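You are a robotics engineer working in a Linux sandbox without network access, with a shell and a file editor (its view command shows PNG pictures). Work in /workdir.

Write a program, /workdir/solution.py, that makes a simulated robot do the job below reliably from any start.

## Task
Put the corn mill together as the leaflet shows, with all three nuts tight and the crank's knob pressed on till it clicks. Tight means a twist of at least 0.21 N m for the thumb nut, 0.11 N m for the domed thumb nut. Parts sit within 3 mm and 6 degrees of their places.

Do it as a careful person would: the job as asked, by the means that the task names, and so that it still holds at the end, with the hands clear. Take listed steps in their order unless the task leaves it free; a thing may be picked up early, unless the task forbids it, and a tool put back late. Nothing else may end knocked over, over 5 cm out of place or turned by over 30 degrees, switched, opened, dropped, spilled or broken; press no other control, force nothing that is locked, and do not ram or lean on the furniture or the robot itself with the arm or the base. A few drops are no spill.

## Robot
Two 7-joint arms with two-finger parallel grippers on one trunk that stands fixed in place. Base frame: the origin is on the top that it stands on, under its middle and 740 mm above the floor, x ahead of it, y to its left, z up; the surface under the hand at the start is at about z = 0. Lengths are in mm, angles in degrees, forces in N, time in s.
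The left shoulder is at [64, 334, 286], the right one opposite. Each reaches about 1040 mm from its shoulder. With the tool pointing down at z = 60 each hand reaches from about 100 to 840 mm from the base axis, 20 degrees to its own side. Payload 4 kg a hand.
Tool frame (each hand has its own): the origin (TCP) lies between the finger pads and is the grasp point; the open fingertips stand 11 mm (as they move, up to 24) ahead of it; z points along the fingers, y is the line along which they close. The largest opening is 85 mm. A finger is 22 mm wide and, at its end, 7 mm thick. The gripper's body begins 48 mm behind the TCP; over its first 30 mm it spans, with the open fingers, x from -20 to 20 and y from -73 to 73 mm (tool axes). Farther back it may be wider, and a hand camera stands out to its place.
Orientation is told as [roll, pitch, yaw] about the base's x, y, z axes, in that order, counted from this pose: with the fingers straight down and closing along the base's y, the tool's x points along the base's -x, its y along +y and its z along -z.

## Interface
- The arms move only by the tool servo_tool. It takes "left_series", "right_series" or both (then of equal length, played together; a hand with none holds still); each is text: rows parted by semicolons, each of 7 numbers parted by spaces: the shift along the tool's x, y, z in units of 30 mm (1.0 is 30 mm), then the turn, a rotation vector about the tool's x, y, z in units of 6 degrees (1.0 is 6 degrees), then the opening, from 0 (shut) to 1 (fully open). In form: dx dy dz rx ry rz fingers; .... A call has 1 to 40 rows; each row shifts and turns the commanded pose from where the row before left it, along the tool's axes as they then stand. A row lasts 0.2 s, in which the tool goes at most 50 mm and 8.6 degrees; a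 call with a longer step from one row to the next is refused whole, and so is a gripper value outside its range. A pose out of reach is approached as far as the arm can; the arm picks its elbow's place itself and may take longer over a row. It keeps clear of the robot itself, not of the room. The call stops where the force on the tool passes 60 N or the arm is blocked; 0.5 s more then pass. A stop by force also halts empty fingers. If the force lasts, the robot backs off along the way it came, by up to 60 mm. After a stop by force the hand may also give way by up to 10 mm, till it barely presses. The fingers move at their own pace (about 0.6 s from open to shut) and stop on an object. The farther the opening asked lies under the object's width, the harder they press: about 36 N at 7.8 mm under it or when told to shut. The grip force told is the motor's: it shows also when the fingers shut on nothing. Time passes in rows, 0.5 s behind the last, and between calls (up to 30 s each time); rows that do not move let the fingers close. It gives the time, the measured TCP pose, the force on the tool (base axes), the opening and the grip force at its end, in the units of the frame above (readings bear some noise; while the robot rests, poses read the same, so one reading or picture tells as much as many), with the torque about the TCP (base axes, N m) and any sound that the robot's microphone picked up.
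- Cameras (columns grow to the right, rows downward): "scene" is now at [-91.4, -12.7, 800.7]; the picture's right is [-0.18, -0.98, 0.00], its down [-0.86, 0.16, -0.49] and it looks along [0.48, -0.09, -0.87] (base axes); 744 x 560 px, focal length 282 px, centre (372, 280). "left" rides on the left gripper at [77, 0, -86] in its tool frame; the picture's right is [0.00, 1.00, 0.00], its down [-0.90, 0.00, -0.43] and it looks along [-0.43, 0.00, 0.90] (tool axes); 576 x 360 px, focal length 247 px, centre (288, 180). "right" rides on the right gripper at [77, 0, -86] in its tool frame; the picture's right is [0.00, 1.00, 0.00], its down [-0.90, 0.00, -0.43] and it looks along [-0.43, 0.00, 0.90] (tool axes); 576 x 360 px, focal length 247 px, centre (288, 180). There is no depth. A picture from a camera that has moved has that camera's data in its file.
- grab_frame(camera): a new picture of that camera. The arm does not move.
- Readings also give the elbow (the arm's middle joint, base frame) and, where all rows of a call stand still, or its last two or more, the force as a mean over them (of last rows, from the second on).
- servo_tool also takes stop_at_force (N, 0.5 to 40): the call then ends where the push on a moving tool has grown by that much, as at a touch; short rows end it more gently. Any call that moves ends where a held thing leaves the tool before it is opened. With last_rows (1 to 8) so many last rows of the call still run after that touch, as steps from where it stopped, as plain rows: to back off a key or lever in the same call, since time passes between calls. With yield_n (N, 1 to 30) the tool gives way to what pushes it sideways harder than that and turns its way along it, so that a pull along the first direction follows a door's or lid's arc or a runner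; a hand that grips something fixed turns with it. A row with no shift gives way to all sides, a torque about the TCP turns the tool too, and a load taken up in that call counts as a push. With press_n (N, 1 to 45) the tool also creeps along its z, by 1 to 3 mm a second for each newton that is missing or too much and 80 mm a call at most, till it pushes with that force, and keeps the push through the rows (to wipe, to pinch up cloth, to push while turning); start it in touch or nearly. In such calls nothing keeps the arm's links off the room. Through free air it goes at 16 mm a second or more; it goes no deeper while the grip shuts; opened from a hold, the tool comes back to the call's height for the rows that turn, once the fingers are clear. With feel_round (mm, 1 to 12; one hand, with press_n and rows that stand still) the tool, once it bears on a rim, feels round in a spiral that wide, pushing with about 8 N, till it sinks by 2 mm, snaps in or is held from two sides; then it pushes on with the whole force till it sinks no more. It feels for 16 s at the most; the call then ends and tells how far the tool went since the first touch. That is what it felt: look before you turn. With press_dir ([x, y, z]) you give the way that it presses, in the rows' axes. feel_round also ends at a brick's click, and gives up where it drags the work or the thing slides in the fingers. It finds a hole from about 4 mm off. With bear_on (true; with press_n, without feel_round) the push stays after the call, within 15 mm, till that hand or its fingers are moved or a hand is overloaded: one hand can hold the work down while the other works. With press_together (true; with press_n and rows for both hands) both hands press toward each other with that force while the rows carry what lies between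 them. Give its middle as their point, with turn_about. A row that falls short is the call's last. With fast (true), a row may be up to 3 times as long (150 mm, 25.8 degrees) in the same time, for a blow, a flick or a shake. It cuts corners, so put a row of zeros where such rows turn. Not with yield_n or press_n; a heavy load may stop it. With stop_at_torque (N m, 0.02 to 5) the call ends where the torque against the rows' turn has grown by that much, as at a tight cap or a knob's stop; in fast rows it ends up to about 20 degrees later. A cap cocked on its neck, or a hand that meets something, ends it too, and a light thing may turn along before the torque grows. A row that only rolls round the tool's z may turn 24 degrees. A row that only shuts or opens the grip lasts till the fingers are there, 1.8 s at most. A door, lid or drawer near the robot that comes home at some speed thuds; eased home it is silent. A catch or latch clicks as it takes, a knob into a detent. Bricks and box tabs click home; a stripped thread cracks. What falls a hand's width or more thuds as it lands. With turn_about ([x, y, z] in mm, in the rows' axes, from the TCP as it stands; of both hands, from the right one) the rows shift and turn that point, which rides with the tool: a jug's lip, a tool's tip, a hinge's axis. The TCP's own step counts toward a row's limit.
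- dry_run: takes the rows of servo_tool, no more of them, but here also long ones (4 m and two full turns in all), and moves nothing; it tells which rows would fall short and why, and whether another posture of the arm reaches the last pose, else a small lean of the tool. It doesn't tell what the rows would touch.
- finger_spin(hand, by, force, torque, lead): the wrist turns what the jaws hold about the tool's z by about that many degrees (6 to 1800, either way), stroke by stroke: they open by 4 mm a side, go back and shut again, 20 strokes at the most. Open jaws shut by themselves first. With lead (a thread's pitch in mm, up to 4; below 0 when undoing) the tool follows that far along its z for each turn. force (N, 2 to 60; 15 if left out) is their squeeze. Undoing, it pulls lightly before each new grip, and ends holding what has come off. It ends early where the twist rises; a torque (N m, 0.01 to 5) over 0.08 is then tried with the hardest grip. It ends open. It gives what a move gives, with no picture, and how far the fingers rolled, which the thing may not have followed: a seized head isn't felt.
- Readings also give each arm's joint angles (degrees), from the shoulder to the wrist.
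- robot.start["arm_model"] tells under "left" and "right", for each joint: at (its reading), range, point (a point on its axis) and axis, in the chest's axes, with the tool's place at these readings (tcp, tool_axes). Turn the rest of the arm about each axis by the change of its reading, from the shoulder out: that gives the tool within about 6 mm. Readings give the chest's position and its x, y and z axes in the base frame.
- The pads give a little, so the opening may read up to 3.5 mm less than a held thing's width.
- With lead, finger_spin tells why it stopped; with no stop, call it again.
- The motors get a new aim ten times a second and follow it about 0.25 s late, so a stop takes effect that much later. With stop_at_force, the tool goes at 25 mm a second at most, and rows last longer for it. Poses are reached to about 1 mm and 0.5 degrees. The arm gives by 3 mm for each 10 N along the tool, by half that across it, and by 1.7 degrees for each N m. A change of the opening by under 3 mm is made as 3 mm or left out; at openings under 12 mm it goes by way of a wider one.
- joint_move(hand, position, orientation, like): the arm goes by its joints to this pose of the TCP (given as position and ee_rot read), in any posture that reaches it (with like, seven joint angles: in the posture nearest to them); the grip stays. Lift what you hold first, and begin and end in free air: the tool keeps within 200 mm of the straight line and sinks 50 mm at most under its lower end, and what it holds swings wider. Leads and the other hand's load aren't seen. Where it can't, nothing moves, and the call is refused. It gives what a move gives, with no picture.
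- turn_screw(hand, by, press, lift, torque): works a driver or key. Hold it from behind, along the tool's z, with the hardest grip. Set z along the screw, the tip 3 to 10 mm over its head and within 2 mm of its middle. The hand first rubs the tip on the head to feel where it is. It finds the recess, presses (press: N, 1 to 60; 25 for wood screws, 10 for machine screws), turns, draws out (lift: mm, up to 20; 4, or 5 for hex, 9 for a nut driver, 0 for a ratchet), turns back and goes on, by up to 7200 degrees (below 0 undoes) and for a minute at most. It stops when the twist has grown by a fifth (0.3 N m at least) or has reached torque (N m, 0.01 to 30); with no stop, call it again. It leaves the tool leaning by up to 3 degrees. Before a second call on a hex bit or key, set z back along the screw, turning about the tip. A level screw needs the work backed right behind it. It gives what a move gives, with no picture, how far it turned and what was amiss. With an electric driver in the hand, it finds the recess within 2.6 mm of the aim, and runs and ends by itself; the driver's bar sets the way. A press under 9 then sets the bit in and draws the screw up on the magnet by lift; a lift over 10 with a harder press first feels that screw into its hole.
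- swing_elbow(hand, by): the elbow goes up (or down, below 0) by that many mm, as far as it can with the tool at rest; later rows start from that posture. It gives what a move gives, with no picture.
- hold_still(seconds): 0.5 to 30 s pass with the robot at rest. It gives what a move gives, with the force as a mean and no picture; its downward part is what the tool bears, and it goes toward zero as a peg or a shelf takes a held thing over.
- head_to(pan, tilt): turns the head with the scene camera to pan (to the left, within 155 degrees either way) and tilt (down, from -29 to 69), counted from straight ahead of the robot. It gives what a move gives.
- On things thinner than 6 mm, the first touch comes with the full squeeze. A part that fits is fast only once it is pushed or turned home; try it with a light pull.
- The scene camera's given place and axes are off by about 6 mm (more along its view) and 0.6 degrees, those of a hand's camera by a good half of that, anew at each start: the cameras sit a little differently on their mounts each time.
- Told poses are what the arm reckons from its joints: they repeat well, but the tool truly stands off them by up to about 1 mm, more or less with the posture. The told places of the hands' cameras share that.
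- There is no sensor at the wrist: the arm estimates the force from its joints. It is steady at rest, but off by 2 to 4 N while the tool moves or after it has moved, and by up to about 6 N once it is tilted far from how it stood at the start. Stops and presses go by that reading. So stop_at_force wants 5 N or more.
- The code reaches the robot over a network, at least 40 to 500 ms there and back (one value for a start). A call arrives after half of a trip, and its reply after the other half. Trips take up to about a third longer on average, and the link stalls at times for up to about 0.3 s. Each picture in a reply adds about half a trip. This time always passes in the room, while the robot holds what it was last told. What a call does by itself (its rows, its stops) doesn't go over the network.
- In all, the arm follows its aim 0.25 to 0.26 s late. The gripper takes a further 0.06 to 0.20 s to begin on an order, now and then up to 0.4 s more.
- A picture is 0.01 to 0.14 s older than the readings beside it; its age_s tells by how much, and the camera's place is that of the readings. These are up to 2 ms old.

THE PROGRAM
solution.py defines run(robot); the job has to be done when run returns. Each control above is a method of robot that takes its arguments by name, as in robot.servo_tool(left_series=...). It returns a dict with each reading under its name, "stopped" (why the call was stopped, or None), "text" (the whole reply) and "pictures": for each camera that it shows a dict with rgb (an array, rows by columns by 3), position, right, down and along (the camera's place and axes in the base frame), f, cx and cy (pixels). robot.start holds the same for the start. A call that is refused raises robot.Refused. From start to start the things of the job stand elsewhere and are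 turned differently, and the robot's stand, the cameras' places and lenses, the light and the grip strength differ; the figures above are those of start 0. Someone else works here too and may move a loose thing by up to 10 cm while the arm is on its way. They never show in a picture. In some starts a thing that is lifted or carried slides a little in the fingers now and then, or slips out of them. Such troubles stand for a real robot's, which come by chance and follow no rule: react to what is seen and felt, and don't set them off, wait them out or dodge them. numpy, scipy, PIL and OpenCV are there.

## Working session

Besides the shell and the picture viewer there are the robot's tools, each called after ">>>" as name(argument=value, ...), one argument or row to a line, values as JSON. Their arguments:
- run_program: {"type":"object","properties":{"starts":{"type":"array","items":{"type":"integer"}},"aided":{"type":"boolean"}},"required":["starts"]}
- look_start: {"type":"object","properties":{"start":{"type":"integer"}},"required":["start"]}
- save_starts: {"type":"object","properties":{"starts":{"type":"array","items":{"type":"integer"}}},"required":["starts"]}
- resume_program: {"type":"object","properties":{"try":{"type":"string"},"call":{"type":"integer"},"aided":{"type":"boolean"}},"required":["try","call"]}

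Start 0 reads:
time: 0.0
left_position: [458.2, -39.2, 379.0]
left_ee_rot: [0.0, 0.0, 0.0]
left_contact_force: [0.0, 0.0, 0.0]
left_wrist_torque: [0.0, 0.0, 0.0]
left_finger_gap: 85.3
left_finger_force: 0.0
left_joint angles: [43.9, 33.6, 2.8, 46.9, -1.6, 99.6, 138.2]
left_elbow: [231.9, 172.0, 636.0]
right_position: [400.6, -518.2, 328.4]
right_ee_rot: [0.0, 0.0, 0.0]
right_contact_force: [0.0, 0.0, 0.0]
right_wrist_torque: [0.0, 0.0, 0.0]
right_finger_gap: 85.3
right_finger_force: 0.1
right_joint angles: [-1.5, 11.8, 34.6, 91.0, -6.8, 79.3, -143.2]
right_elbow: [148.8, -339.1, 697.1]
chest position: [-0.0, 0.0, 286.0]
chest axes: [[1.0, 0.0, 0.0], [0.0, 1.0, 0.0], [0.0, 0.0, 1.0]]
head pan, tilt: [-10.4, 61.0]
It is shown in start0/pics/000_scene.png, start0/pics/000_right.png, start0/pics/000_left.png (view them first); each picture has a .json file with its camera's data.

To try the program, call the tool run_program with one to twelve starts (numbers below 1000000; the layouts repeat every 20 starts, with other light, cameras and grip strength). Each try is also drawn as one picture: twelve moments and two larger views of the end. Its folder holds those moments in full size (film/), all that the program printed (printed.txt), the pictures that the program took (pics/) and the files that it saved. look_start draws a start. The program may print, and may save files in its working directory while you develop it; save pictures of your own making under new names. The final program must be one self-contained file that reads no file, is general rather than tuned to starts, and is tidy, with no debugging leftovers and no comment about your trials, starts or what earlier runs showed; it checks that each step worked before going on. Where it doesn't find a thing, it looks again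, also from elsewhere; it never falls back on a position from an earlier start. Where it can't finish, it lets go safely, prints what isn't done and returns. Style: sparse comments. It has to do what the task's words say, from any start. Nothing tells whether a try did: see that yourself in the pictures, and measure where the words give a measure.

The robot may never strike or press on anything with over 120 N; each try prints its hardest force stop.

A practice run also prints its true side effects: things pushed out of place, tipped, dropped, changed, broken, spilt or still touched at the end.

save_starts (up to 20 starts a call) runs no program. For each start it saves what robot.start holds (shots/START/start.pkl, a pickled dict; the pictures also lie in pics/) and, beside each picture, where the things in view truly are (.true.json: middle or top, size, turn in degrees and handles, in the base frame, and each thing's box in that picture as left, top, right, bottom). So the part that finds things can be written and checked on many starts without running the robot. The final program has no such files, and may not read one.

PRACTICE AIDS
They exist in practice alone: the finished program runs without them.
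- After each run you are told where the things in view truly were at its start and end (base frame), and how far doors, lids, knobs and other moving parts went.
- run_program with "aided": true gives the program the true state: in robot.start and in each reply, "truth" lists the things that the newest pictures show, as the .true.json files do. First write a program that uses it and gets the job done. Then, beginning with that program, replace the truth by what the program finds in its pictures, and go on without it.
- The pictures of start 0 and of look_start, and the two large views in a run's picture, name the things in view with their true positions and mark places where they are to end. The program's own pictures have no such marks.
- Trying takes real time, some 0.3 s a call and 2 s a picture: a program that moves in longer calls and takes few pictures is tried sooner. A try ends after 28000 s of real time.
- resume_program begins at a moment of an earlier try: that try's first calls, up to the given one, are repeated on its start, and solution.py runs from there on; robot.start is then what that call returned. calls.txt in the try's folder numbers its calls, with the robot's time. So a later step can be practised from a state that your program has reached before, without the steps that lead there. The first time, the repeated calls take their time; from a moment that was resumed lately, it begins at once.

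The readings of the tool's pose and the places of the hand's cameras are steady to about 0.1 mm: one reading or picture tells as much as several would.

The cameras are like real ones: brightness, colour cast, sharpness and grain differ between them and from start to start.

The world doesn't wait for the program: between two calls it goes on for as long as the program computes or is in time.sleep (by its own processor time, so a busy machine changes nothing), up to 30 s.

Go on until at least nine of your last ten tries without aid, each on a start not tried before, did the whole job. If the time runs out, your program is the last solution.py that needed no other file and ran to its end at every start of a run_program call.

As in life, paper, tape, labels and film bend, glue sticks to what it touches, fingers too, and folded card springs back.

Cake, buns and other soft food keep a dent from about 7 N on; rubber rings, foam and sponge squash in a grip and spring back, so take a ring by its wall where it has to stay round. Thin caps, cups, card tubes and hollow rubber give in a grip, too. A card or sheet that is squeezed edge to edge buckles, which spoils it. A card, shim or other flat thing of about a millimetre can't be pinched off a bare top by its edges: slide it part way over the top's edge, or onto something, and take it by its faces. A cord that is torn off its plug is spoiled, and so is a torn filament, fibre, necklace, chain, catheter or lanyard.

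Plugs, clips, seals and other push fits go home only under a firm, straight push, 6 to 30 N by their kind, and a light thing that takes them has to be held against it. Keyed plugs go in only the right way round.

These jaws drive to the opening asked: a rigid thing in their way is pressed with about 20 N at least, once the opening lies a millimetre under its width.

```bash
cd /workdir; ls -laR . | head -50; cat start0/pics/*.json; nproc; free -g; python3 -V
```

```text
.:
total 16
drwxr-xr-x  4 agent agent 4096 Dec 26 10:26 .
drwxr-xr-x 22 root  root  4096 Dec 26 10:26 ..
drwxr-xr-x  2 agent agent 4096 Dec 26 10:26 pics
drwxr-xr-x  3 agent agent 4096 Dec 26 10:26 start0

./pics:
total 8
drwxr-xr-x 2 agent agent 4096 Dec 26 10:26 .
drwxr-xr-x 4 agent agent 4096 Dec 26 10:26 ..

./start0:
total 12
drwxr-xr-x 3 agent agent 4096 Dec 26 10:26 .
drwxr-xr-x 4 agent agent 4096 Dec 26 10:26 ..
drwxr-xr-x 2 agent agent 4096 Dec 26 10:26 pics

./start0/pics:
total 1184
drwxr-xr-x 2 agent agent   4096 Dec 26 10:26 .
drwxr-xr-x 3 agent agent   4096 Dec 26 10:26 ..
-rw-r--r-- 1 agent agent    192 Jan  1  1970 000_left.json
-rw-r--r-- 1 agent agent 322299 Jan  1  1970 000_left.png
-rw-r--r-- 1 agent agent    194 Jan  1  1970 000_right.json
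-rw-r--r-- 1 agent agent 267980 Jan  1  1970 000_right.png
-rw-r--r-- 1 agent agent    191 Jan  1  1970 000_scene.json
-rw-r--r-- 1 agent agent 595245 Jan  1  1970 000_scene.png
{"position": [380.6, -39.9, 464.3], "right": [-0.0002, 1.0, -0.0019], "down": [0.9024, 0.0011, 0.431], "along": [0.431, -0.0016, -0.9024], "f": 246.6, "cx": 288.0, "cy": 180.0, "age_s": 0.105}{"position": [324.0, -518.0, 414.3], "right": [-0.0003, 1.0, -0.0018], "down": [0.9025, 0.001, 0.4306], "along": [0.4306, -0.0015, -0.9025], "f": 246.6, "cx": 288.0, "cy": 180.0, "age_s": 0.096}{"position": [-91.4, -12.7, 800.7], "right": [-0.181, -0.9835, 0.0], "down": [-0.86, 0.1583, -0.4852], "along": [0.4772, -0.0878, -0.8744], "f": 282.1, "cx": 372.0, "cy": 280.0, "age_s": 0.1}2
               total        used        free      shared  buff/cache   available
Mem:               3           0           3           0           0           3
Swap:              0           0           0
Python 3.13.15
```

View /workdir/start0/pics/000_scene.png

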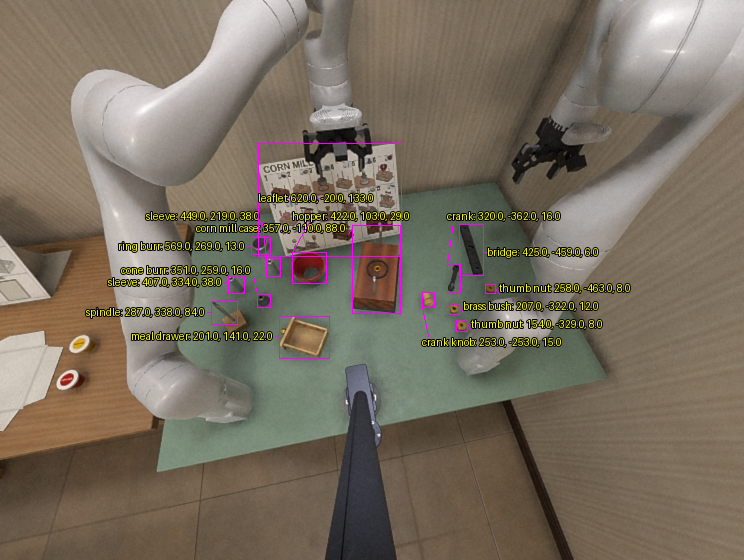

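View /workdir/start0/pics/000_right.png

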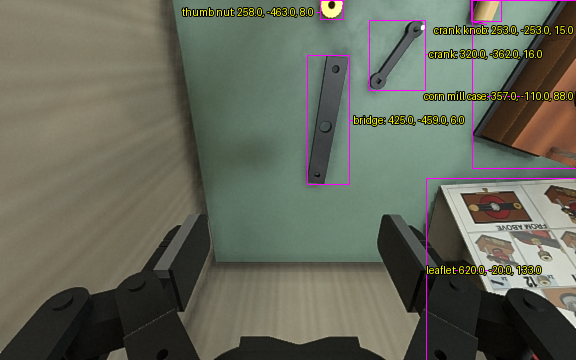

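View /workdir/start0/pics/000_left.png

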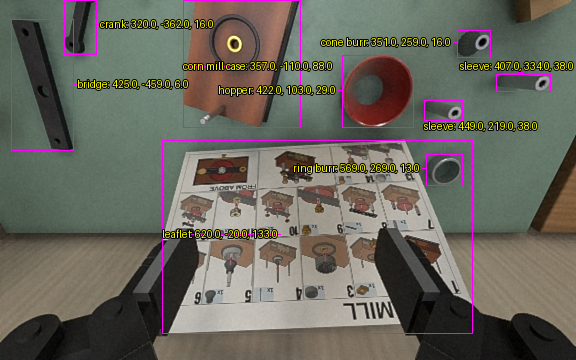

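>>> save_starts(
  starts=[0,1,2,3,4,5,6,7,8,9,10,11,12,13,14,15,16,17,18,19],
)

```text
shots/0: start.pkl, pics/000_scene.true.json, pics/000_right.true.json, pics/000_left.true.json
shots/1: start.pkl, pics/000_scene.true.json, pics/000_right.true.json, pics/000_left.true.json
shots/2: start.pkl, pics/000_scene.true.json, pics/000_right.true.json, pics/000_left.true.json
shots/3: start.pkl, pics/000_scene.true.json, pics/000_right.true.json, pics/000_left.true.json
shots/4: start.pkl, pics/000_scene.true.json, pics/000_right.true.json, pics/000_left.true.json
shots/5: start.pkl, pics/000_scene.true.json, pics/000_right.true.json, pics/000_left.true.json
shots/6: start.pkl, pics/000_scene.true.json, pics/000_right.true.json, pics/000_left.true.json
shots/7: start.pkl, pics/000_scene.true.json, pics/000_right.true.json, pics/000_left.true.json
shots/8: start.pkl, pics/000_scene.true.json, pics/000_right.true.json, pics/000_left.true.json
shots/9: start.pkl, pics/000_scene.true.json, pics/000_right.true.json, pics/000_left.true.json
shots/10: start.pkl, pics/000_scene.true.json, pics/000_right.true.json, pics/000_left.true.json
shots/11: start.pkl, pics/000_scene.true.json, pics/000_right.true.json, pics/000_left.true.json
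shots/12: start.pkl, pics/000_scene.true.json, pics/000_right.true.json, pics/000_left.true.json
shots/13: start.pkl, pics/000_scene.true.json, pics/000_right.true.json, pics/000_left.true.json
shots/14: start.pkl, pics/000_scene.true.json, pics/000_right.true.json, pics/000_left.true.json
shots/15: start.pkl, pics/000_scene.true.json, pics/000_right.true.json, pics/000_left.true.json
shots/16: start.pkl, pics/000_scene.true.json, pics/000_right.true.json, pics/000_left.true.json
shots/17: start.pkl, pics/000_scene.true.json, pics/000_right.true.json, pics/000_left.true.json
shots/18: start.pkl, pics/000_scene.true.json, pics/000_right.true.json, pics/000_left.true.json
shots/19: start.pkl, pics/000_scene.true.json, pics/000_right.true.json, pics/000_left.true.json
```

```bash
cd /workdir; ls -R shots | head -30; cat shots/0/pics/*scene*.true.json; pip list 2>/dev/null
```

```text
shots:
0
1
10
11
12
13
14
15
16
17
18
19
2
3
4
5
6
7
8
9

shots/0:
pics
start.pkl

shots/0/pics:
000_left.json
000_left.png
000_left.true.json
{"time_s": 0.0, "things": [{"name": "corn mill case", "centre": [357.0, -110.0, 88.0], "size": [216.0, 136.0, 176.0], "yaw": 163.0, "tilt": 0, "foot_top_z": [0.0, 176.0], "box": [352, 225, 400, 313]}, {"name": "meal drawer", "centre": [201.0, 141.0, 22.0], "size": [92.0, 131.0, 44.0], "yaw": 153.0, "tilt": 0, "foot_top_z": [0.0, 44.0], "box": [279, 316, 329, 358]}, {"name": "ring burr", "centre": [569.0, 269.0, 13.0], "size": [56.0, 56.0, 26.0], "yaw": -39.0, "tilt": 0, "foot_top_z": [0.0, 26.0], "box": [251, 237, 270, 254]}, {"name": "spindle", "centre": [287.0, 338.0, 84.0], "size": [18.0, 18.0, 152.0], "yaw": -64.0, "tilt": 0, "foot_top_z": [8.0, 160.0], "box": [211, 301, 237, 324]}, {"name": "cone burr", "centre": [351.0, 259.0, 16.0], "size": [38.0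, 38.0, 32.0], "yaw": -48.0, "tilt": 0, "foot_top_z": [0.0, 32.0], "box": [257, 294, 270, 307]}, {"name": "hopper", "centre": [422.0, 103.0, 29.0], "size": [106.0, 106.0, 57.0], "yaw": -154.0, "tilt": 0, "foot_top_z": [0.0, 57.0], "box": [292, 252, 326, 283]}, {"name": "bridge", "centre": [425.0, -459.0, 6.0], "size": [210.0, 32.0, 12.0], "yaw": -6.0, "tilt": 0, "foot_top_z": [0.0, 12.0], "box": [459, 224, 483, 275]}, {"name": "brass bush", "centre": [207.0, -322.0, 12.0], "size": [27.0, 27.0, 24.0], "yaw": 102.0, "tilt": 0, "foot_top_z": [0.0, 24.0], "box": [449, 304, 459, 314]}, {"name": "crank", "centre": [320.0, -362.0, 16.0], "size": [103.0, 23.0, 32.0], "yaw": 149.0, "tilt": 0, "foot_top_z": [0.0, 32.0], "box": [447, 264, 460, 292]}, {"name": "sleeve", "centre": [449.0, 219.0, 38.0], "size": [20.0, 19.0, 76.0], "yaw": -91.0, "tilt": 0, "foot_top_z": [0.0, 76.0], "box": [266, 258, 280, 276]}, {"name": "sleeve", "centre": [407.0, 334.0, 38.0], "size": [20.0, 19.0, 76.0], "yaw": -100.0, "tilt": 0, "foot_top_z": [0.0, 76.0], "box": [228, 276, 244, 293]}, {"name": "thumb nut", "centre": [154.0, -329.0, 8.0], "size": [30.0, 30.0, 15.0], "yaw": 38.0, "tilt": 0, "foot_top_z": [0.0, 15.0], "box": [456, 320, 467, 331]}, {"name": "thumb nut", "centre": [258.0, -463.0, 8.0], "size": [30.0, 30.0, 15.0], "yaw": -56.0, "tilt": 0, "foot_top_z": [0.0, 15.0], "box": [485, 284, 495, 293]}, {"name": "crank knob", "centre": [253.0, -253.0, 15.0], "size": [32.0, 32.0, 45.0], "yaw": -2.0, "tilt": 83, "foot_top_z": [-4.0, 34.0], "box": [422, 292, 434, 307]}, {"name": "leaflet", "centre": [620.0, -20.0, 133.0], "size": [420.0, 193.0, 265.0], "yaw": -87.0, "tilt": 0, "foot_top_z": [0.0, 265.0], "box": [258, 143, 401, 256]}]}
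```

```bash
cd /workdir; cat > show_truth.py <<'E'
import json,sys,glob
for s in range(20):
    seen={}
    for f in glob.glob(f'shots/{s}/pics/*.true.json'):
        for t in json.load(open(f))['things']:
            seen[(t['name'],tuple(t['centre']))]=t
    print('== start',s)
    for k,t in sorted(seen.items()):
        print('   ',t['name'],t['centre'],t['size'],t['yaw'],t['tilt'],t['foot_top_z'], {a:b for a,b in t.items() if a not in('name','centre','size','yaw','tilt','foot_top_z','box')})
E
python3 show_truth.py | head -120; python3 -c "
import pickle
d=pickle.load(open('shots/0/start.pkl','rb'))
for k,v in d.items():
    if k!='pictures': print(k,v)
print({k:{a:(b if a!='rgb' else b.shape) for a,b in v.items()} for k,v in d['pictures'].items()})
"
```

```text
== start 0
    brass bush [207.0, -322.0, 12.0] [27.0, 27.0, 24.0] 102.0 0 [0.0, 24.0] {}
    bridge [425.0, -459.0, 6.0] [210.0, 32.0, 12.0] -6.0 0 [0.0, 12.0] {}
    cone burr [351.0, 259.0, 16.0] [38.0, 38.0, 32.0] -48.0 0 [0.0, 32.0] {}
    corn mill case [357.0, -110.0, 88.0] [216.0, 136.0, 176.0] 163.0 0 [0.0, 176.0] {}
    crank [320.0, -362.0, 16.0] [103.0, 23.0, 32.0] 149.0 0 [0.0, 32.0] {}
    crank knob [253.0, -253.0, 15.0] [32.0, 32.0, 45.0] -2.0 83 [-4.0, 34.0] {}
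    hopper [422.0, 103.0, 29.0] [106.0, 106.0, 57.0] -154.0 0 [0.0, 57.0] {}
    leaflet [620.0, -20.0, 133.0] [420.0, 193.0, 265.0] -87.0 0 [0.0, 265.0] {}
    meal drawer [201.0, 141.0, 22.0] [92.0, 131.0, 44.0] 153.0 0 [0.0, 44.0] {}
    ring burr [569.0, 269.0, 13.0] [56.0, 56.0, 26.0] -39.0 0 [0.0, 26.0] {}
    sleeve [407.0, 334.0, 38.0] [20.0, 19.0, 76.0] -100.0 0 [0.0, 76.0] {}
    sleeve [449.0, 219.0, 38.0] [20.0, 19.0, 76.0] -91.0 0 [0.0, 76.0] {}
    spindle [287.0, 338.0, 84.0] [18.0, 18.0, 152.0] -64.0 0 [8.0, 160.0] {}
    thumb nut [154.0, -329.0, 8.0] [30.0, 30.0, 15.0] 38.0 0 [0.0, 15.0] {}
    thumb nut [258.0, -463.0, 8.0] [30.0, 30.0, 15.0] -56.0 0 [0.0, 15.0] {}
== start 1
    brass bush [304.0, -358.0, 12.0] [27.0, 27.0, 24.0] -53.0 0 [0.0, 24.0] {}
    bridge [504.0, -390.0, 6.0] [210.0, 32.0, 12.0] -3.0 0 [0.0, 12.0] {}
    cone burr [568.0, 242.0, 16.0] [38.0, 38.0, 32.0] 53.0 0 [0.0, 32.0] {}
    corn mill case [333.0, -94.0, 88.0] [216.0, 136.0, 176.0] 20.0 0 [0.0, 176.0] {}
    crank [469.0, -568.0, 16.0] [103.0, 23.0, 32.0] -2.0 0 [0.0, 32.0] {}
    crank knob [168.0, -274.0, 15.0] [32.0, 32.0, 45.0] 134.0 83 [-4.0, 34.0] {}
    hopper [401.0, 97.0, 29.0] [106.0, 106.0, 57.0] -75.0 0 [0.0, 57.0] {}
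    leaflet [579.0, -85.0, 133.0] [420.0, 193.0, 265.0] -90.0 0 [0.0, 265.0] {}
    meal drawer [241.0, 116.0, 22.0] [92.0, 131.0, 44.0] -92.0 0 [0.0, 44.0] {}
    ring burr [285.0, 437.0, 13.0] [56.0, 56.0, 26.0] 148.0 0 [0.0, 26.0] {}
    setting ring [378.0, -481.0, 8.0] [34.0, 34.0, 16.0] 179.0 0 [0.0, 16.0] {}
    sleeve [314.0, 216.0, 38.0] [20.0, 19.0, 76.0] -60.0 0 [0.0, 76.0] {}
    sleeve [501.0, 187.0, 38.0] [20.0, 19.0, 76.0] -78.0 0 [0.0, 76.0] {}
    spindle [256.0, 287.0, 84.0] [18.0, 18.0, 152.0] -106.0 0 [8.0, 160.0] {}
    thumb nut [144.0, -121.0, 8.0] [30.0, 30.0, 15.0] 124.0 0 [0.0, 15.0] {}
    thumb nut [170.0, 17.0, 8.0] [30.0, 30.0, 15.0] 130.0 0 [0.0, 15.0] {}
== start 2
    brass bush [119.0, 78.0, 12.0] [27.0, 27.0, 24.0] 124.0 0 [0.0, 24.0] {}
    bridge [421.0, -235.0, 6.0] [210.0, 32.0, 12.0] -70.0 0 [0.0, 12.0] {}
    cone burr [584.0, 448.0, 16.0] [38.0, 38.0, 32.0] 105.0 0 [0.0, 32.0] {}
    corn mill case [390.0, 111.0, 88.0] [216.0, 136.0, 176.0] -88.0 0 [0.0, 176.0] {}
    crank [295.0, -181.0, 16.0] [103.0, 23.0, 32.0] 49.0 0 [0.0, 32.0] {}
    crank knob [80.0, -247.0, 15.0] [32.0, 32.0, 45.0] -95.0 83 [-10.0, 40.0] {}
    domed thumb nut [151.0, -384.0, 10.0] [25.0, 25.0, 19.0] -11.0 0 [0.0, 19.0] {}
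    hopper [351.0, 338.0, 29.0] [106.0, 106.0, 57.0] -67.0 0 [0.0, 57.0] {}
    meal drawer [139.0, 195.0, 22.0] [92.0, 131.0, 44.0] 173.0 0 [0.0, 44.0] {}
    ring burr [170.0, 399.0, 13.0] [56.0, 56.0, 26.0] -47.0 0 [0.0, 26.0] {}
    setting ring [376.0, -60.0, 8.0] [34.0, 34.0, 16.0] -16.0 0 [0.0, 16.0] {}
    sleeve [407.0, 519.0, 38.0] [20.0, 19.0, 76.0] -90.0 0 [0.0, 76.0] {}
    sleeve [465.0, 427.0, 38.0] [20.0, 19.0, 76.0] -76.0 0 [0.0, 76.0] {}
    spindle [258.0, 468.0, 84.0] [18.0, 18.0, 152.0] -75.0 0 [8.0, 160.0] {}
    thumb nut [183.0, -326.0, 8.0] [30.0, 30.0, 15.0] -9.0 0 [0.0, 15.0] {}
    thumb nut [244.0, 66.0, 8.0] [30.0, 30.0, 15.0] -9.0 0 [0.0, 15.0] {}
== start 3
    brass bush [255.0, -53.0, 12.0] [27.0, 27.0, 24.0] -124.0 0 [0.0, 24.0] {}
    bridge [545.0, -250.0, 6.0] [210.0, 32.0, 12.0] 14.0 0 [0.0, 12.0] {}
    cone burr [376.0, 511.0, 16.0] [38.0, 38.0, 32.0] 4.0 0 [0.0, 32.0] {}
    corn mill case [428.0, 1.0, 88.0] [216.0, 136.0, 176.0] -93.0 0 [0.0, 176.0] {}
    crank [373.0, -189.0, 16.0] [103.0, 23.0, 32.0] 33.0 0 [0.0, 32.0] {}
    crank knob [280.0, -192.0, 15.0] [32.0, 32.0, 45.0] 21.0 83 [-4.0, 34.0] {}
    domed thumb nut [518.0, -384.0, 10.0] [25.0, 25.0, 19.0] 172.0 0 [0.0, 19.0] {}
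    hopper [393.0, 234.0, 29.0] [106.0, 106.0, 57.0] -109.0 0 [0.0, 57.0] {}
    meal drawer [122.0, 99.0, 22.0] [92.0, 131.0, 44.0] 158.0 0 [0.0, 44.0] {}
    ring burr [234.0, 433.0, 13.0] [56.0, 56.0, 26.0] -7.0 0 [0.0, 26.0] {}
    setting ring [359.0, -303.0, 8.0] [34.0, 34.0, 16.0] -18.0 0 [0.0, 16.0] {}
    sleeve [402.0, 403.0, 38.0] [20.0, 19.0, 76.0] -56.0 0 [0.0, 76.0] {}
    sleeve [517.0, 369.0, 38.0] [20.0, 19.0, 76.0] -87.0 0 [0.0, 76.0] {}
    spindle [455.0, 462.0, 84.0] [18.0, 18.0, 152.0] -89.0 0 [8.0, 160.0] {}
    thumb nut [321.0, 117.0, 8.0] [30.0, 30.0, 15.0] 82.0 0 [0.0, 15.0] {}
    thumb nut [464.0, -142.0, 8.0] [30.0, 30.0, 15.0] 90.0 0 [0.0, 15.0] {}
== start 4
    brass bush [284.0, -292.0, 12.0] [27.0, 27.0, 24.0] -4.0 0 [0.0, 24.0] {}
    bridge [504.0, -285.0, 6.0] [210.0, 32.0, 12.0] -167.0 0 [0.0, 12.0] {}
    cone burr [391.0, 279.0, 16.0] [38.0, 38.0, 32.0] 155.0 0 [0.0, 32.0] {}
    corn mill case [362.0, 33.0, 88.0] [216.0, 136.0, 176.0] -95.0 0 [0.0, 176.0] {}
    crank [212.0, -60.0, 16.0] [103.0, 23.0, 32.0] -70.0 0 [0.0, 32.0] {}
    crank knob [381.0, -382.0, 15.0] [32.0, 32.0, 45.0] -98.0 83 [-4.0, 34.0] {}
    domed thumb nut [64.0, -135.0, 10.0] [25.0, 25.0, 19.0] 69.0 0 [0.0, 19.0] {}
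    hopper [135.0, 82.0, 29.0] [106.0, 106.0, 57.0] 71.0 0 [0.0, 57.0] {}
    meal drawer [233.0, 233.0, 22.0] [92.0, 131.0, 44.0] -82.0 0 [0.0, 44.0] {}
    ring burr [467.0, 439.0, 13.0] [56.0, 56.0, 26.0] 173.0 0 [0.0, 26.0] {}
    setting ring [302.0, -347.0, 8.0] [34.0, 34.0, 16.0] 149.0 0 [0.0, 16.0] {}
    sleeve [393.0, 352.0, 38.0] [20.0, 19.0, 76.0] -84.0 0 [0.0, 76.0] {}
    sleeve [468.0, 358.0, 38.0] [20.0, 19.0, 76.0] -97.0 0 [0.0, 76.0] {}
    spindle [210.0, 342.0, 84.0] [18.0, 18.0, 152.0] -55.0 0 [8.0, 160.0] {}
    thumb nut [139.0, -44.0, 8.0] [30.0, 30.0, 15.0] -15.0 0 [0.0, 15.0] {}
    thumb nut [266.0, -153.0, 8.0] [30.0, 30.0, 15.0] 121.0 0 [0.0, 15.0] {}
== start 5
    brass bush [634.0, -272.0, 12.0] [27.0, 27.0, 24.0] 115.0 0 [0.0, 24.0] {}
    bridge [496.0, -346.0, 6.0] [210.0, 32.0, 12.0] -93.0 0 [0.0, 12.0] {}
    cone burr [578.0, 279.0, 16.0] [38.0, 38.0, 32.0] 152.0 0 [0.0, 32.0] {}
    corn mill case [329.0, -40.0, 88.0] [216.0, 136.0, 176.0] -139.0 0 [0.0, 176.0] {}
    crank [359.0, -307.0, 16.0] [103.0, 23.0, 32.0] 174.0 0 [0.0, 32.0] {}
    crank knob [199.0, -217.0, 15.0] [32.0, 32.0, 45.0] 52.0 83 [-4.0, 34.0] {}
    hopper [464.0, 184.0, 29.0] [106.0, 106.0, 57.0] -86.0 0 [0.0, 57.0] {}
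    leaflet [634.0, -11.0, 133.0] [420.0, 193.0, 265.0] -91.0 0 [0.0, 265.0] {}
    meal drawer [277.0, 190.0, 22.0] [92.0, 131.0, 44.0] -92.0 0 [0.0, 44.0] {}
    ring burr [526.0, 469.0, 13.0] [56.0, 56.0, 26.0] 177.0 0 [0.0, 26.0] {}
    setting ring [300.0, -471.0, 8.0] [34.0, 34.0, 16.0] -18.0 0 [0.0, 16.0] {}
    sleeve [330.0, 378.0, 38.0] [20.0, 19.0, 76.0] -66.0 0 [0.0, 76.0] {}
    sleeve [368.0, 286.0, 38.0] [20.0, 19.0, 76.0] -63.0 0 [0.0, 76.0] {}
    spindle [226.0, 349.0, 84.0] [18.0, 18.0, 152.0] -82.0 0 [8.0, 160.0] {}
    thumb nut [280.0, -245.0, 8.0] [30.0, 30.0, 15.0] 143.0 0 [0.0, 15.0] {}
    thumb nut [406.0, -376.0, 8.0] [30.0, 30.0, 15.0] -41.0 0 [0.0, 15.0] {}
== start 6
    brass bush [302.0, -22.0, 12.0] [27.0, 27.0, 24.0] 73.0 0 [0.0, 24.0] {}
    bridge [607.0, -313.0, 6.0] [210.0, 32.0, 12.0] -90.0 0 [0.0, 12.0] {}
    corn mill case [416.0, 72.0, 88.0] [216.0, 136.0, 176.0] -91.0 0 [0.0, 176.0] {}
    crank [177.0, -223.0, 16.0] [103.0, 23.0, 32.0] 112.0 0 [0.0, 32.0] {}
    crank knob [335.0, -281.0, 15.0] [32.0, 32.0, 45.0] 77.0 83 [-4.0, 34.0] {}
    domed thumb nut [157.0, -108.0, 10.0] [25.0, 25.0, 19.0] 92.0 0 [0.0, 19.0] {}
    hopper [412.0, 256.0, 29.0] [106.0, 106.0, 57.0] -87.0 0 [0.0, 57.0] {}
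    leaflet [634.0, 63.0, 133.0] [420.0, 193.0, 265.0] -90.0 0 [0.0, 265.0] {}
    meal drawer [173.0, 36.0, 22.0] [92.0, 131.0, 44.0] -83.0 0 [0.0, 44.0] {}
    ring burr [294.0, 280.0, 13.0] [56.0, 56.0, 26.0] -169.0 0 [0.0, 26.0] {}
    setting ring [373.0, -135.0, 8.0] [34.0, 34.0, 16.0] -166.0 0 [0.0, 16.0] {}
    sleeve [504.0, 402.0, 38.0] [20.0, 19.0, 76.0] -87.0 0 [0.0, 76.0] {}
    sleeve [521.0, 356.0, 38.0] [20.0, 19.0, 76.0] -81.0 0 [0.0, 76.0] {}
    spindle [313.0, 383.0, 84.0] [18.0, 18.0, 152.0] -125.0 0 [8.0, 160.0] {}
    thumb nut [437.0, -163.0, 8.0] [30.0, 30.0, 15.0] -114.0 0 [0.0, 15.0] {}
    thumb nut [506.0, -314.0, 8.0] [30.0, 30.0, 15.0] 133.0 0 [0.0, 15.0] {}
== start 7
    brass bush [417.0, -272.0, 12.0] [27.0, 27.0, 24.0] -115.0 0 [0.0, 24.0] {}
stopped None
text time: 0.0
left_position: [458.2, -39.2, 379.0]
left_ee_rot: [0.0, 0.0, 0.0]
left_contact_force: [0.0, 0.0, 0.0]
left_wrist_torque: [0.0, 0.0, 0.0]
left_finger_gap: 85.3
left_finger_force: 0.0
left_joint angles: [43.9, 33.6, 2.8, 46.9, -1.6, 99.6, 138.2]
left_elbow: [231.9, 172.0, 636.0]
right_position: [400.6, -518.2, 328.4]
right_ee_rot: [0.0, 0.0, 0.0]
right_contact_force: [0.0, 0.0, 0.0]
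right_wrist_torque: [0.0, 0.0, 0.0]
right_finger_gap: 85.3
right_finger_force: 0.1
right_joint angles: [-1.5, 11.8, 34.6, 91.0, -6.8, 79.3, -143.2]
right_elbow: [148.8, -339.1, 697.1]
chest position: [-0.0, 0.0, 286.0]
chest axes: [[1.0, 0.0, 0.0], [0.0, 1.0, 0.0], [0.0, 0.0, 1.0]]
head pan, tilt: [-10.4, 61.0]
time 0.0
left_position [458.2, -39.2, 379.0]
left_ee_rot [0.0, 0.0, 0.0]
left_contact_force [0.0, 0.0, 0.0]
left_wrist_torque [0.0, 0.0, 0.0]
left_finger_gap 85.3
left_finger_force 0.0
left_joint angles [43.9, 33.6, 2.8, 46.9, -1.6, 99.6, 138.2]
left_elbow [231.9, 172.0, 636.0]
right_position [400.6, -518.2, 328.4]
right_ee_rot [0.0, 0.0, 0.0]
right_contact_force [0.0, 0.0, 0.0]
right_wrist_torque [0.0, 0.0, 0.0]
right_finger_gap 85.3
right_finger_force 0.1
right_joint angles [-1.5, 11.8, 34.6, 91.0, -6.8, 79.3, -143.2]
right_elbow [148.8, -339.1, 697.1]
chest position [-0.0, 0.0, 286.0]
chest axes [[1.0, 0.0, 0.0], [0.0, 1.0, 0.0], [0.0, 0.0, 1.0]]
head pan, tilt [-10.4, 61.0]
arm_model {'left': {'at': [43.9, 33.57, 2.82, 46.85, -1.6, 99.59, 138.17], 'range': [[-175.0, 175.0], [-126.0, 126.0], [-175.0, 175.0], [2.0, 145.0], [-175.0, 175.0], [-117.0, 117.0], [-175.0, 175.0]], 'point': [[60.0, 330.0, -128.3], [63.7, 333.9, 0.0], [152.0, 257.8, 175.3], [231.6, 172.4, 350.4], [380.5, 30.6, 385.1], [458.3, -39.1, 402.7], [458.2, -39.3, 235.3]], 'axis': [[0.0, 0.0, -1.0], [0.6933, 0.7206, 0.0], [0.3985, -0.3834, 0.8332], [0.6629, 0.7482, 0.0272], [0.7349, -0.6573, 0.1669], [0.6667, 0.7454, -0.0003], [0.0001, -0.0005, -1.0]], 'slides': [False, False, False, False, False, False, False], 'tcp': [458.2, -39.4, 93.2], 'tool_axes': [[-1.0, -0.0004, -0.0001], [-0.0004, 1.0, -0.0005], [0.0001, -0.0005, -1.0]]}, 'right': {'at': [-1.49, 11.8, 34.59, 91.01, -6.77, 79.32, -143.22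], 'range': [[-175.0, 175.0], [-126.0, 126.0], [-175.0, 175.0], [2.0, 145.0], [-175.0, 175.0], [-117.0, 117.0], [-175.0, 175.0]], 'point': [[60.0, -330.0, -128.3], [59.9, -335.4, 0.0], [102.7, -342.9, 206.0], [149.4, -338.8, 411.2], [317.1, -456.3, 371.8], [400.6, -518.5, 352.1], [400.6, -518.3, 184.7]], 'axis': [[0.0, 0.0, 1.0], [0.026, 0.9997, 0.0], [-0.2043, 0.0053, -0.9789], [0.5769, 0.8085, -0.116], [-0.7871, 0.5883, 0.1855], [0.5986, 0.801, -0.0002], [0.0002, 0.0001, 1.0]], 'slides': [False, False, False, False, False, False, False], 'tcp': [400.6, -518.3, 42.6], 'tool_axes': [[-1.0, -0.0002, 0.0002], [-0.0002, 1.0, -0.0001], [-0.0002, -0.0001, -1.0]]}}
{'scene': {'position': array([-91.4, -12.7, 800.7]), 'right': array([-0.181 , -0.9835,  0.    ]), 'down': array([-0.86  ,  0.1583, -0.4852]), 'along': array([ 0.4772, -0.0878, -0.8744]), 'f': 282.1, 'cx': 372.0, 'cy': 280.0, 'age_s': 0.1, 'rgb': (560, 744, 3)}, 'right': {'position': array([ 324. , -518. ,  414.3]), 'right': array([-3.0e-04,  1.0e+00, -1.8e-03]), 'down': array([0.9025, 0.001 , 0.4306]), 'along': array([ 0.4306, -0.0015, -0.9025]), 'f': 246.6, 'cx': 288.0, 'cy': 180.0, 'age_s': 0.096, 'rgb': (360, 576, 3)}, 'left': {'position': array([380.6, -39.9, 464.3]), 'right': array([-2.0e-04,  1.0e+00, -1.9e-03]), 'down': array([0.9024, 0.0011, 0.431 ]), 'along': array([ 0.431 , -0.0016, -0.9024]), 'f': 246.6, 'cx': 288.0, 'cy': 180.0, 'age_s': 0.105, 'rgb': (360, 576, 3)}}Traceback (most recent call last):
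  File "/workdir/show_truth.py", line 9, in <module>
    print('   ',t['name'],t['centre'],t['size'],t['yaw'],t['tilt'],t['foot_top_z'], {a:b for a,b in t.items() if a not in('name','centre','size','yaw','tilt','foot_top_z','box')})
    ~~~~~^^^^^^^^^^^^^^^^^^^^^^^^^^^^^^^^^^^^^^^^^^^^^^^^^^^^^^^^^^^^^^^^^^^^^^^^^^^^^^^^^^^^^^^^^^^^^^^^^^^^^^^^^^^^^^^^^^^^^^^^^^^^^^^^^^^^^^^^^^^^^^^^^^^^^^^^^^^^^^^^^^^^^^^^^^
BrokenPipeError: [Errno 32] Broken pipe
```

```bash
cd /workdir; python3 -c "
from PIL import Image
import numpy as np
for g in range(2):
  M=Image.new('RGB',(4*480,3*330))
  for i in range(10):
    s=g*10+i
    im=Image.open(f'shots/{s}/pics/000_scene.png').crop((132,110,612,440))
    M.paste(im,((i%4)*480,(i//4)*330))
  M.save(f'm{g}.png')
"; python3 -c "import cv2,scipy,numpy;print(cv2.__version__,scipy.__version__,numpy.__version__)"; python3 -c "import matplotlib" ; python3 -c "import torch"; python3 -c "import mujoco"; which gcc g++
```

```text
4.12.0 1.16.1 2.3.5Traceback (most recent call last):
  File "<string>", line 1, in <module>
    import matplotlib
ModuleNotFoundError: No module named 'matplotlib'
Traceback (most recent call last):
  File "<string>", line 1, in <module>
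    import torch
ModuleNotFoundError: No module named 'torch'
which: no gcc in (/usr/local/sbin:/usr/local/bin:/usr/sbin:/usr/bin:/sbin:/bin)
which: no g++ in (/usr/local/sbin:/usr/local/bin:/usr/sbin:/usr/bin:/sbin:/bin)
```

View /workdir/m0.png

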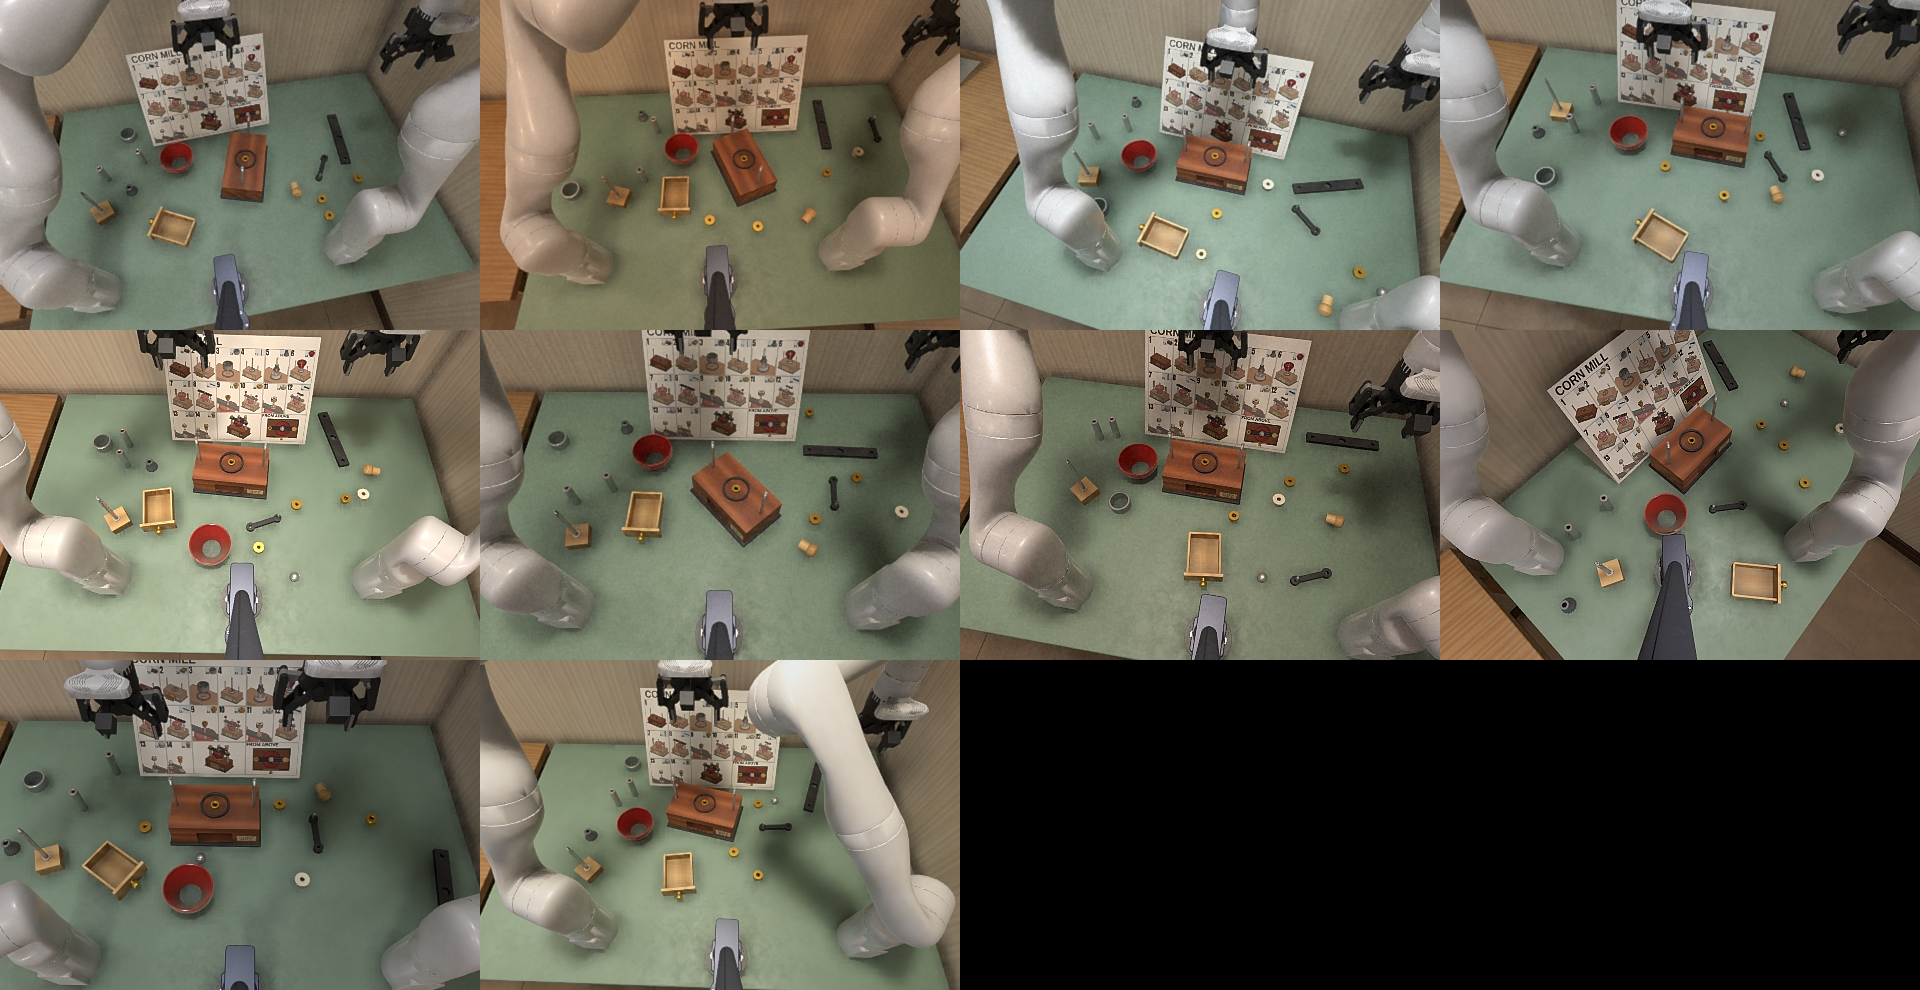

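View /workdir/m1.png

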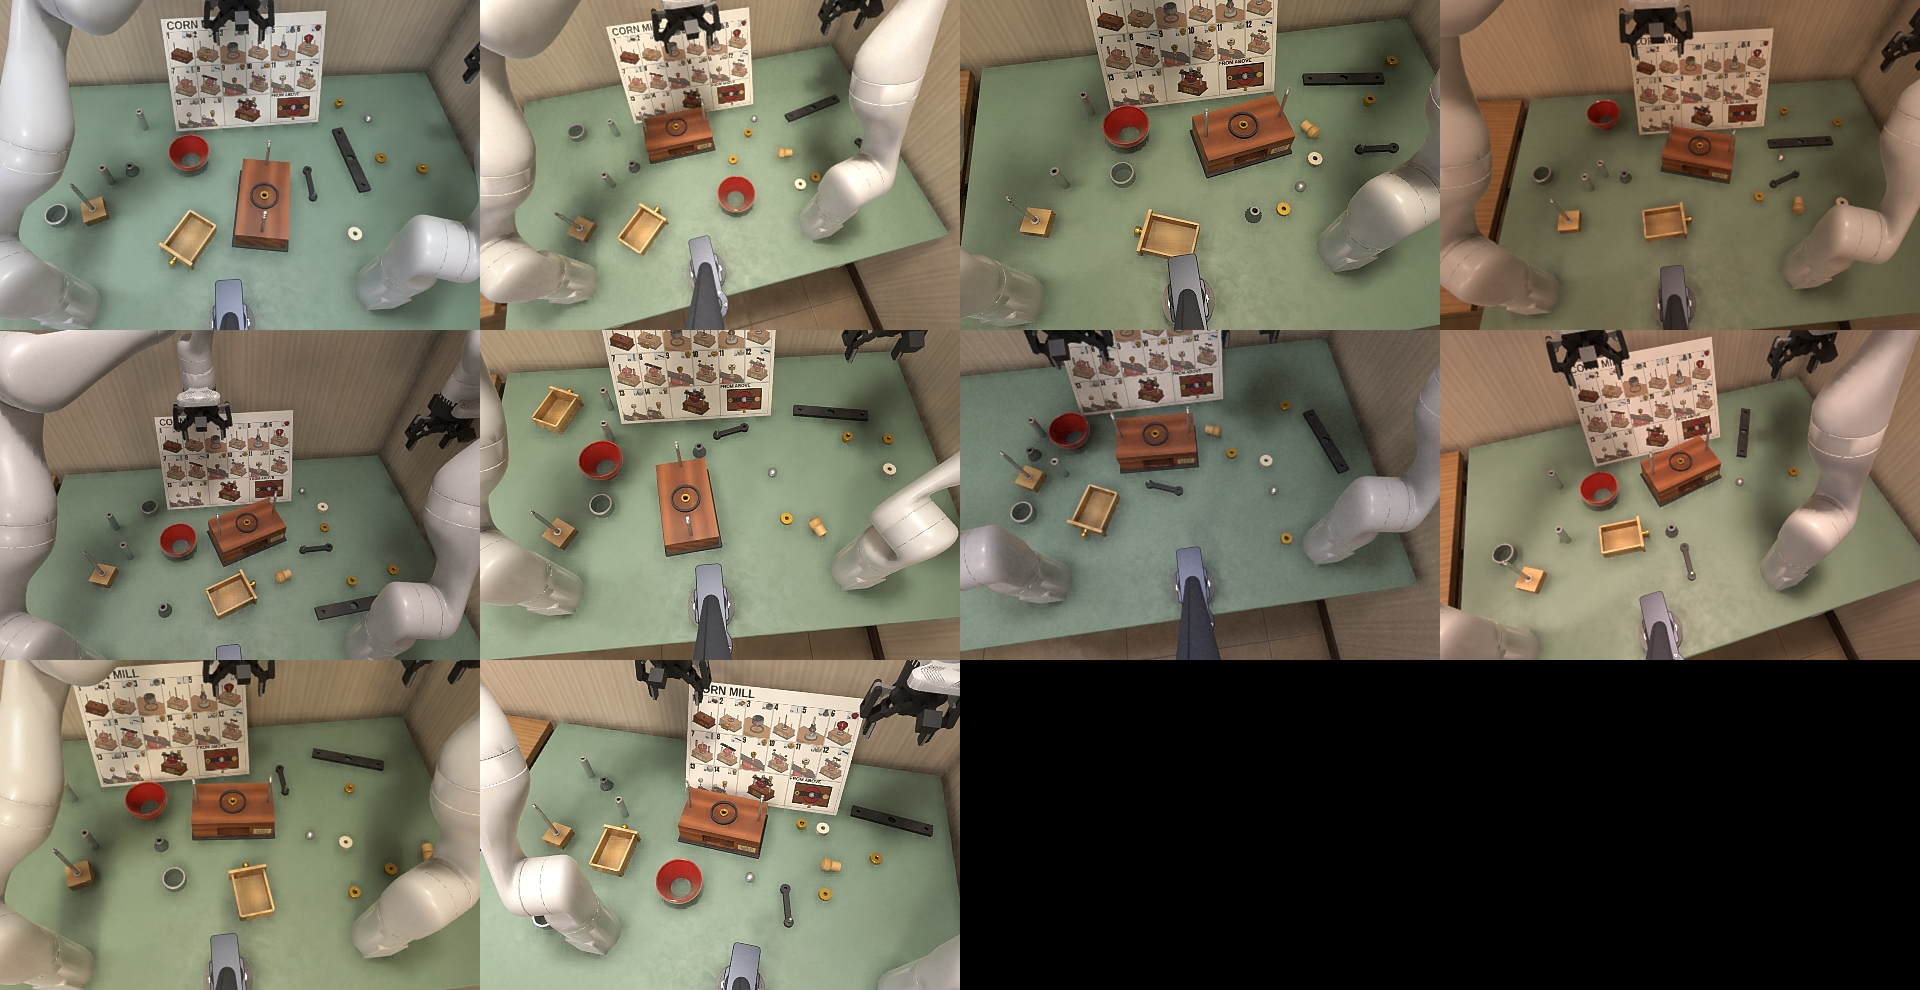

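```bash
cd /workdir; cat > show2.py <<'E'
import json,sys,glob,pickle
from collections import defaultdict
import numpy as np
A=defaultdict(list)
for s in range(20):
    seen={}
    for f in glob.glob(f'shots/{s}/pics/*.true.json'):
        for t in json.load(open(f))['things']:
            seen[(t['name'],tuple(t['centre']))]=t
    d=pickle.load(open(f'shots/{s}/start.pkl','rb'))
    g=lambda n:[(t['centre'][:2],t['yaw']) for k,t in seen.items() if k[0]==n]
    print(s,len(seen),'case',g('corn mill case'),'leaf',g('leaflet'),'drawer',g('meal drawer'),d['left_position'],d['right_position'],d['pictures']['scene']['f'],d['pictures']['left']['f'])
    for k,t in seen.items(): A[k[0]].append(t['centre']+t['size']+[t['tilt']])
for k,v in A.items():
    v=np.array(v); print(k,len(v),v.min(0),v.max(0))
E
python3 show2.py
```

```text
0 15 case [([357.0, -110.0], 163.0)] leaf [([620.0, -20.0], -87.0)] drawer [([201.0, 141.0], 153.0)] [458.2, -39.2, 379.0] [400.6, -518.2, 328.4] 282.1 246.6
1 16 case [([333.0, -94.0], 20.0)] leaf [([579.0, -85.0], -90.0)] drawer [([241.0, 116.0], -92.0)] [456.4, -56.6, 379.0] [494.5, -555.0, 309.7] 282.6 246.6
2 16 case [([390.0, 111.0], -88.0)] leaf [] drawer [([139.0, 195.0], 173.0)] [449.5, 95.4, 314.9] [482.4, -250.7, 308.3] 301.1 246.6
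3 16 case [([428.0, 1.0], -93.0)] leaf [] drawer [([122.0, 99.0], 158.0)] [445.7, 113.6, 295.6] [467.6, -276.4, 349.1] 320.8 246.6
4 16 case [([362.0, 33.0], -95.0)] leaf [] drawer [([233.0, 233.0], -82.0)] [439.7, 134.7, 339.4] [467.5, -276.9, 305.7] 304.8 246.6
5 16 case [([329.0, -40.0], -139.0)] leaf [([634.0, -11.0], -91.0)] drawer [([277.0, 190.0], -92.0)] [459.3, 26.9, 378.8] [456.7, -418.2, 341.5] 340.1 246.6
6 16 case [([416.0, 72.0], -91.0)] leaf [([634.0, 63.0], -90.0)] drawer [([173.0, 36.0], -83.0)] [537.9, 79.5, 284.1] [378.8, -260.6, 316.7] 334.6 246.6
7 16 case [([336.0, -59.0], -44.0)] leaf [([469.0, 66.0], -45.0)] drawer [([-33.0, -201.0], -9.0)] [459.9, 6.5, 368.1] [397.5, -425.8, 284.9] 311.0 246.6
8 16 case [([395.0, 65.0], -90.0)] leaf [] drawer [([252.0, 281.0], -34.0)] [411.7, 205.8, 292.0] [357.2, -117.4, 373.0] 381.6 246.6
9 16 case [([419.0, 74.0], -103.0)] leaf [([631.0, 59.0], -91.0)] drawer [([206.0, 137.0], -83.0)] [452.5, 83.3, 360.2] [444.9, -312.4, 286.2] 298.6 246.6
10 16 case [([269.0, -94.0], 171.0)] leaf [([631.0, -74.0], -88.0)] drawer [([188.0, 93.0], -125.0)] [541.4, -49.5, 308.1] [418.2, -574.7, 285.5] 338.9 246.6
11 16 case [([433.0, -4.0], -90.0)] leaf [] drawer [([160.0, 142.0], 45.0)] [453.2, -77.5, 341.5] [471.4, -482.7, 302.5] 281.7 246.6
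12 16 case [([348.0, -176.0], -81.0)] leaf [] drawer [([137.0, 30.0], 158.0)] [457.6, -47.2, 379.0] [409.6, -474.3, 348.7] 377.3 246.6
13 16 case [([419.0, -108.0], -107.0)] leaf [] drawer [([210.0, 2.0], 4.0)] [459.5, -5.2, 378.3] [466.9, -613.4, 291.1] 299.9 246.6
14 16 case [([408.0, -77.0], -70.0)] leaf [] drawer [([219.0, -23.0], 21.0)] [542.9, 25.1, 298.8] [474.5, -560.7, 282.5] 300.3 246.6
15 16 case [([237.0, 41.0], -175.0)] leaf [] drawer [([570.0, 386.0], 64.0)] [459.2, -24.2, 376.8] [414.1, -352.4, 301.9] 343.7 246.6
16 16 case [([389.0, 47.0], -93.0)] leaf [] drawer [([214.0, 224.0], -115.0)] [429.9, 162.3, 301.1] [425.2, -173.8, 316.7] 324.0 246.6
17 14 case [([421.0, -173.0], -77.0)] leaf [([629.0, -135.0], -90.0)] drawer [([261.0, 31.0], -4.0)] [459.9, -5.5, 377.6] [429.0, -457.4, 311.8] 311.4 246.6
18 16 case [([403.0, -49.0], -95.0)] leaf [] drawer [([191.0, -72.0], 95.0)] [537.8, -78.0, 295.7] [460.8, -446.4, 357.6] 348.9 246.6
19 16 case [([385.0, 106.0], -93.0)] leaf [] drawer [([266.0, 362.0], 87.0)] [493.2, 229.1, 321.4] [417.9, -191.8, 362.5] 352.5 246.6
corn mill case 20 [ 237. -176.   88.  216.  136.  176.    0.] [433. 111.  88. 216. 136. 176.   0.]
meal drawer 20 [ -33. -201.   22.   92.  131.   44.    0.] [570. 386.  22.  92. 131.  44.   0.]
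ring burr 19 [ 69. 108.  13.  56.  56.  26.   0.] [626. 541.  13.  56.  56.  26.   0.]
spindle 20 [  8. 160.  84.  18.  18. 152.   0.] [455. 524.  84.  18.  18. 152.   0.]
cone burr 19 [ -62. -167.   16.   38.   38.   32.    0.] [584. 548.  16.  38.  38.  32.   0.]
hopper 20 [ 135. -128.   29.  106.  106.   57.    0.] [596. 338.  29. 106. 106.  57.   0.]
bridge 20 [ 161. -481.    6.  210.   32.   12.    0.] [ 662. -175.    6.  210.   32.   12.    0.]
brass bush 19 [  84. -519.   12.   27.   27.   24.    0.] [634.  78.  12.  27.  27.  24.   0.]
crank 20 [ 152. -573.   16.  103.   23.   32.    0.] [511.  43.  16. 103.  23.  32.   0.]
sleeve 40 [113. 170.  38.  20.  19.  76.   0.] [574. 523.  38.  20.  19.  76.   0.]
thumb nut 39 [ 139. -627.    8.   30.   30.   15.    0.] [527. 237.   8.  30.  30.  15.   0.]
crank knob 17 [  80. -525.   15.   32.   32.   45.   83.] [ 609. -113.   15.   32.   32.   45.   83.]
leaflet 8 [ 469. -135.  133.  420.  193.  265.    0.] [634.  66. 133. 420. 193. 265.   0.]
setting ring 19 [ 179. -665.    8.   34.   34.   16.    0.] [492. -60.   8.  34.  34.  16.   0.]
domed thumb nut 17 [  64. -439.   10.   25.   25.   19.    0.] [573.  97.  10.  25.  25.  19.   0.]
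```

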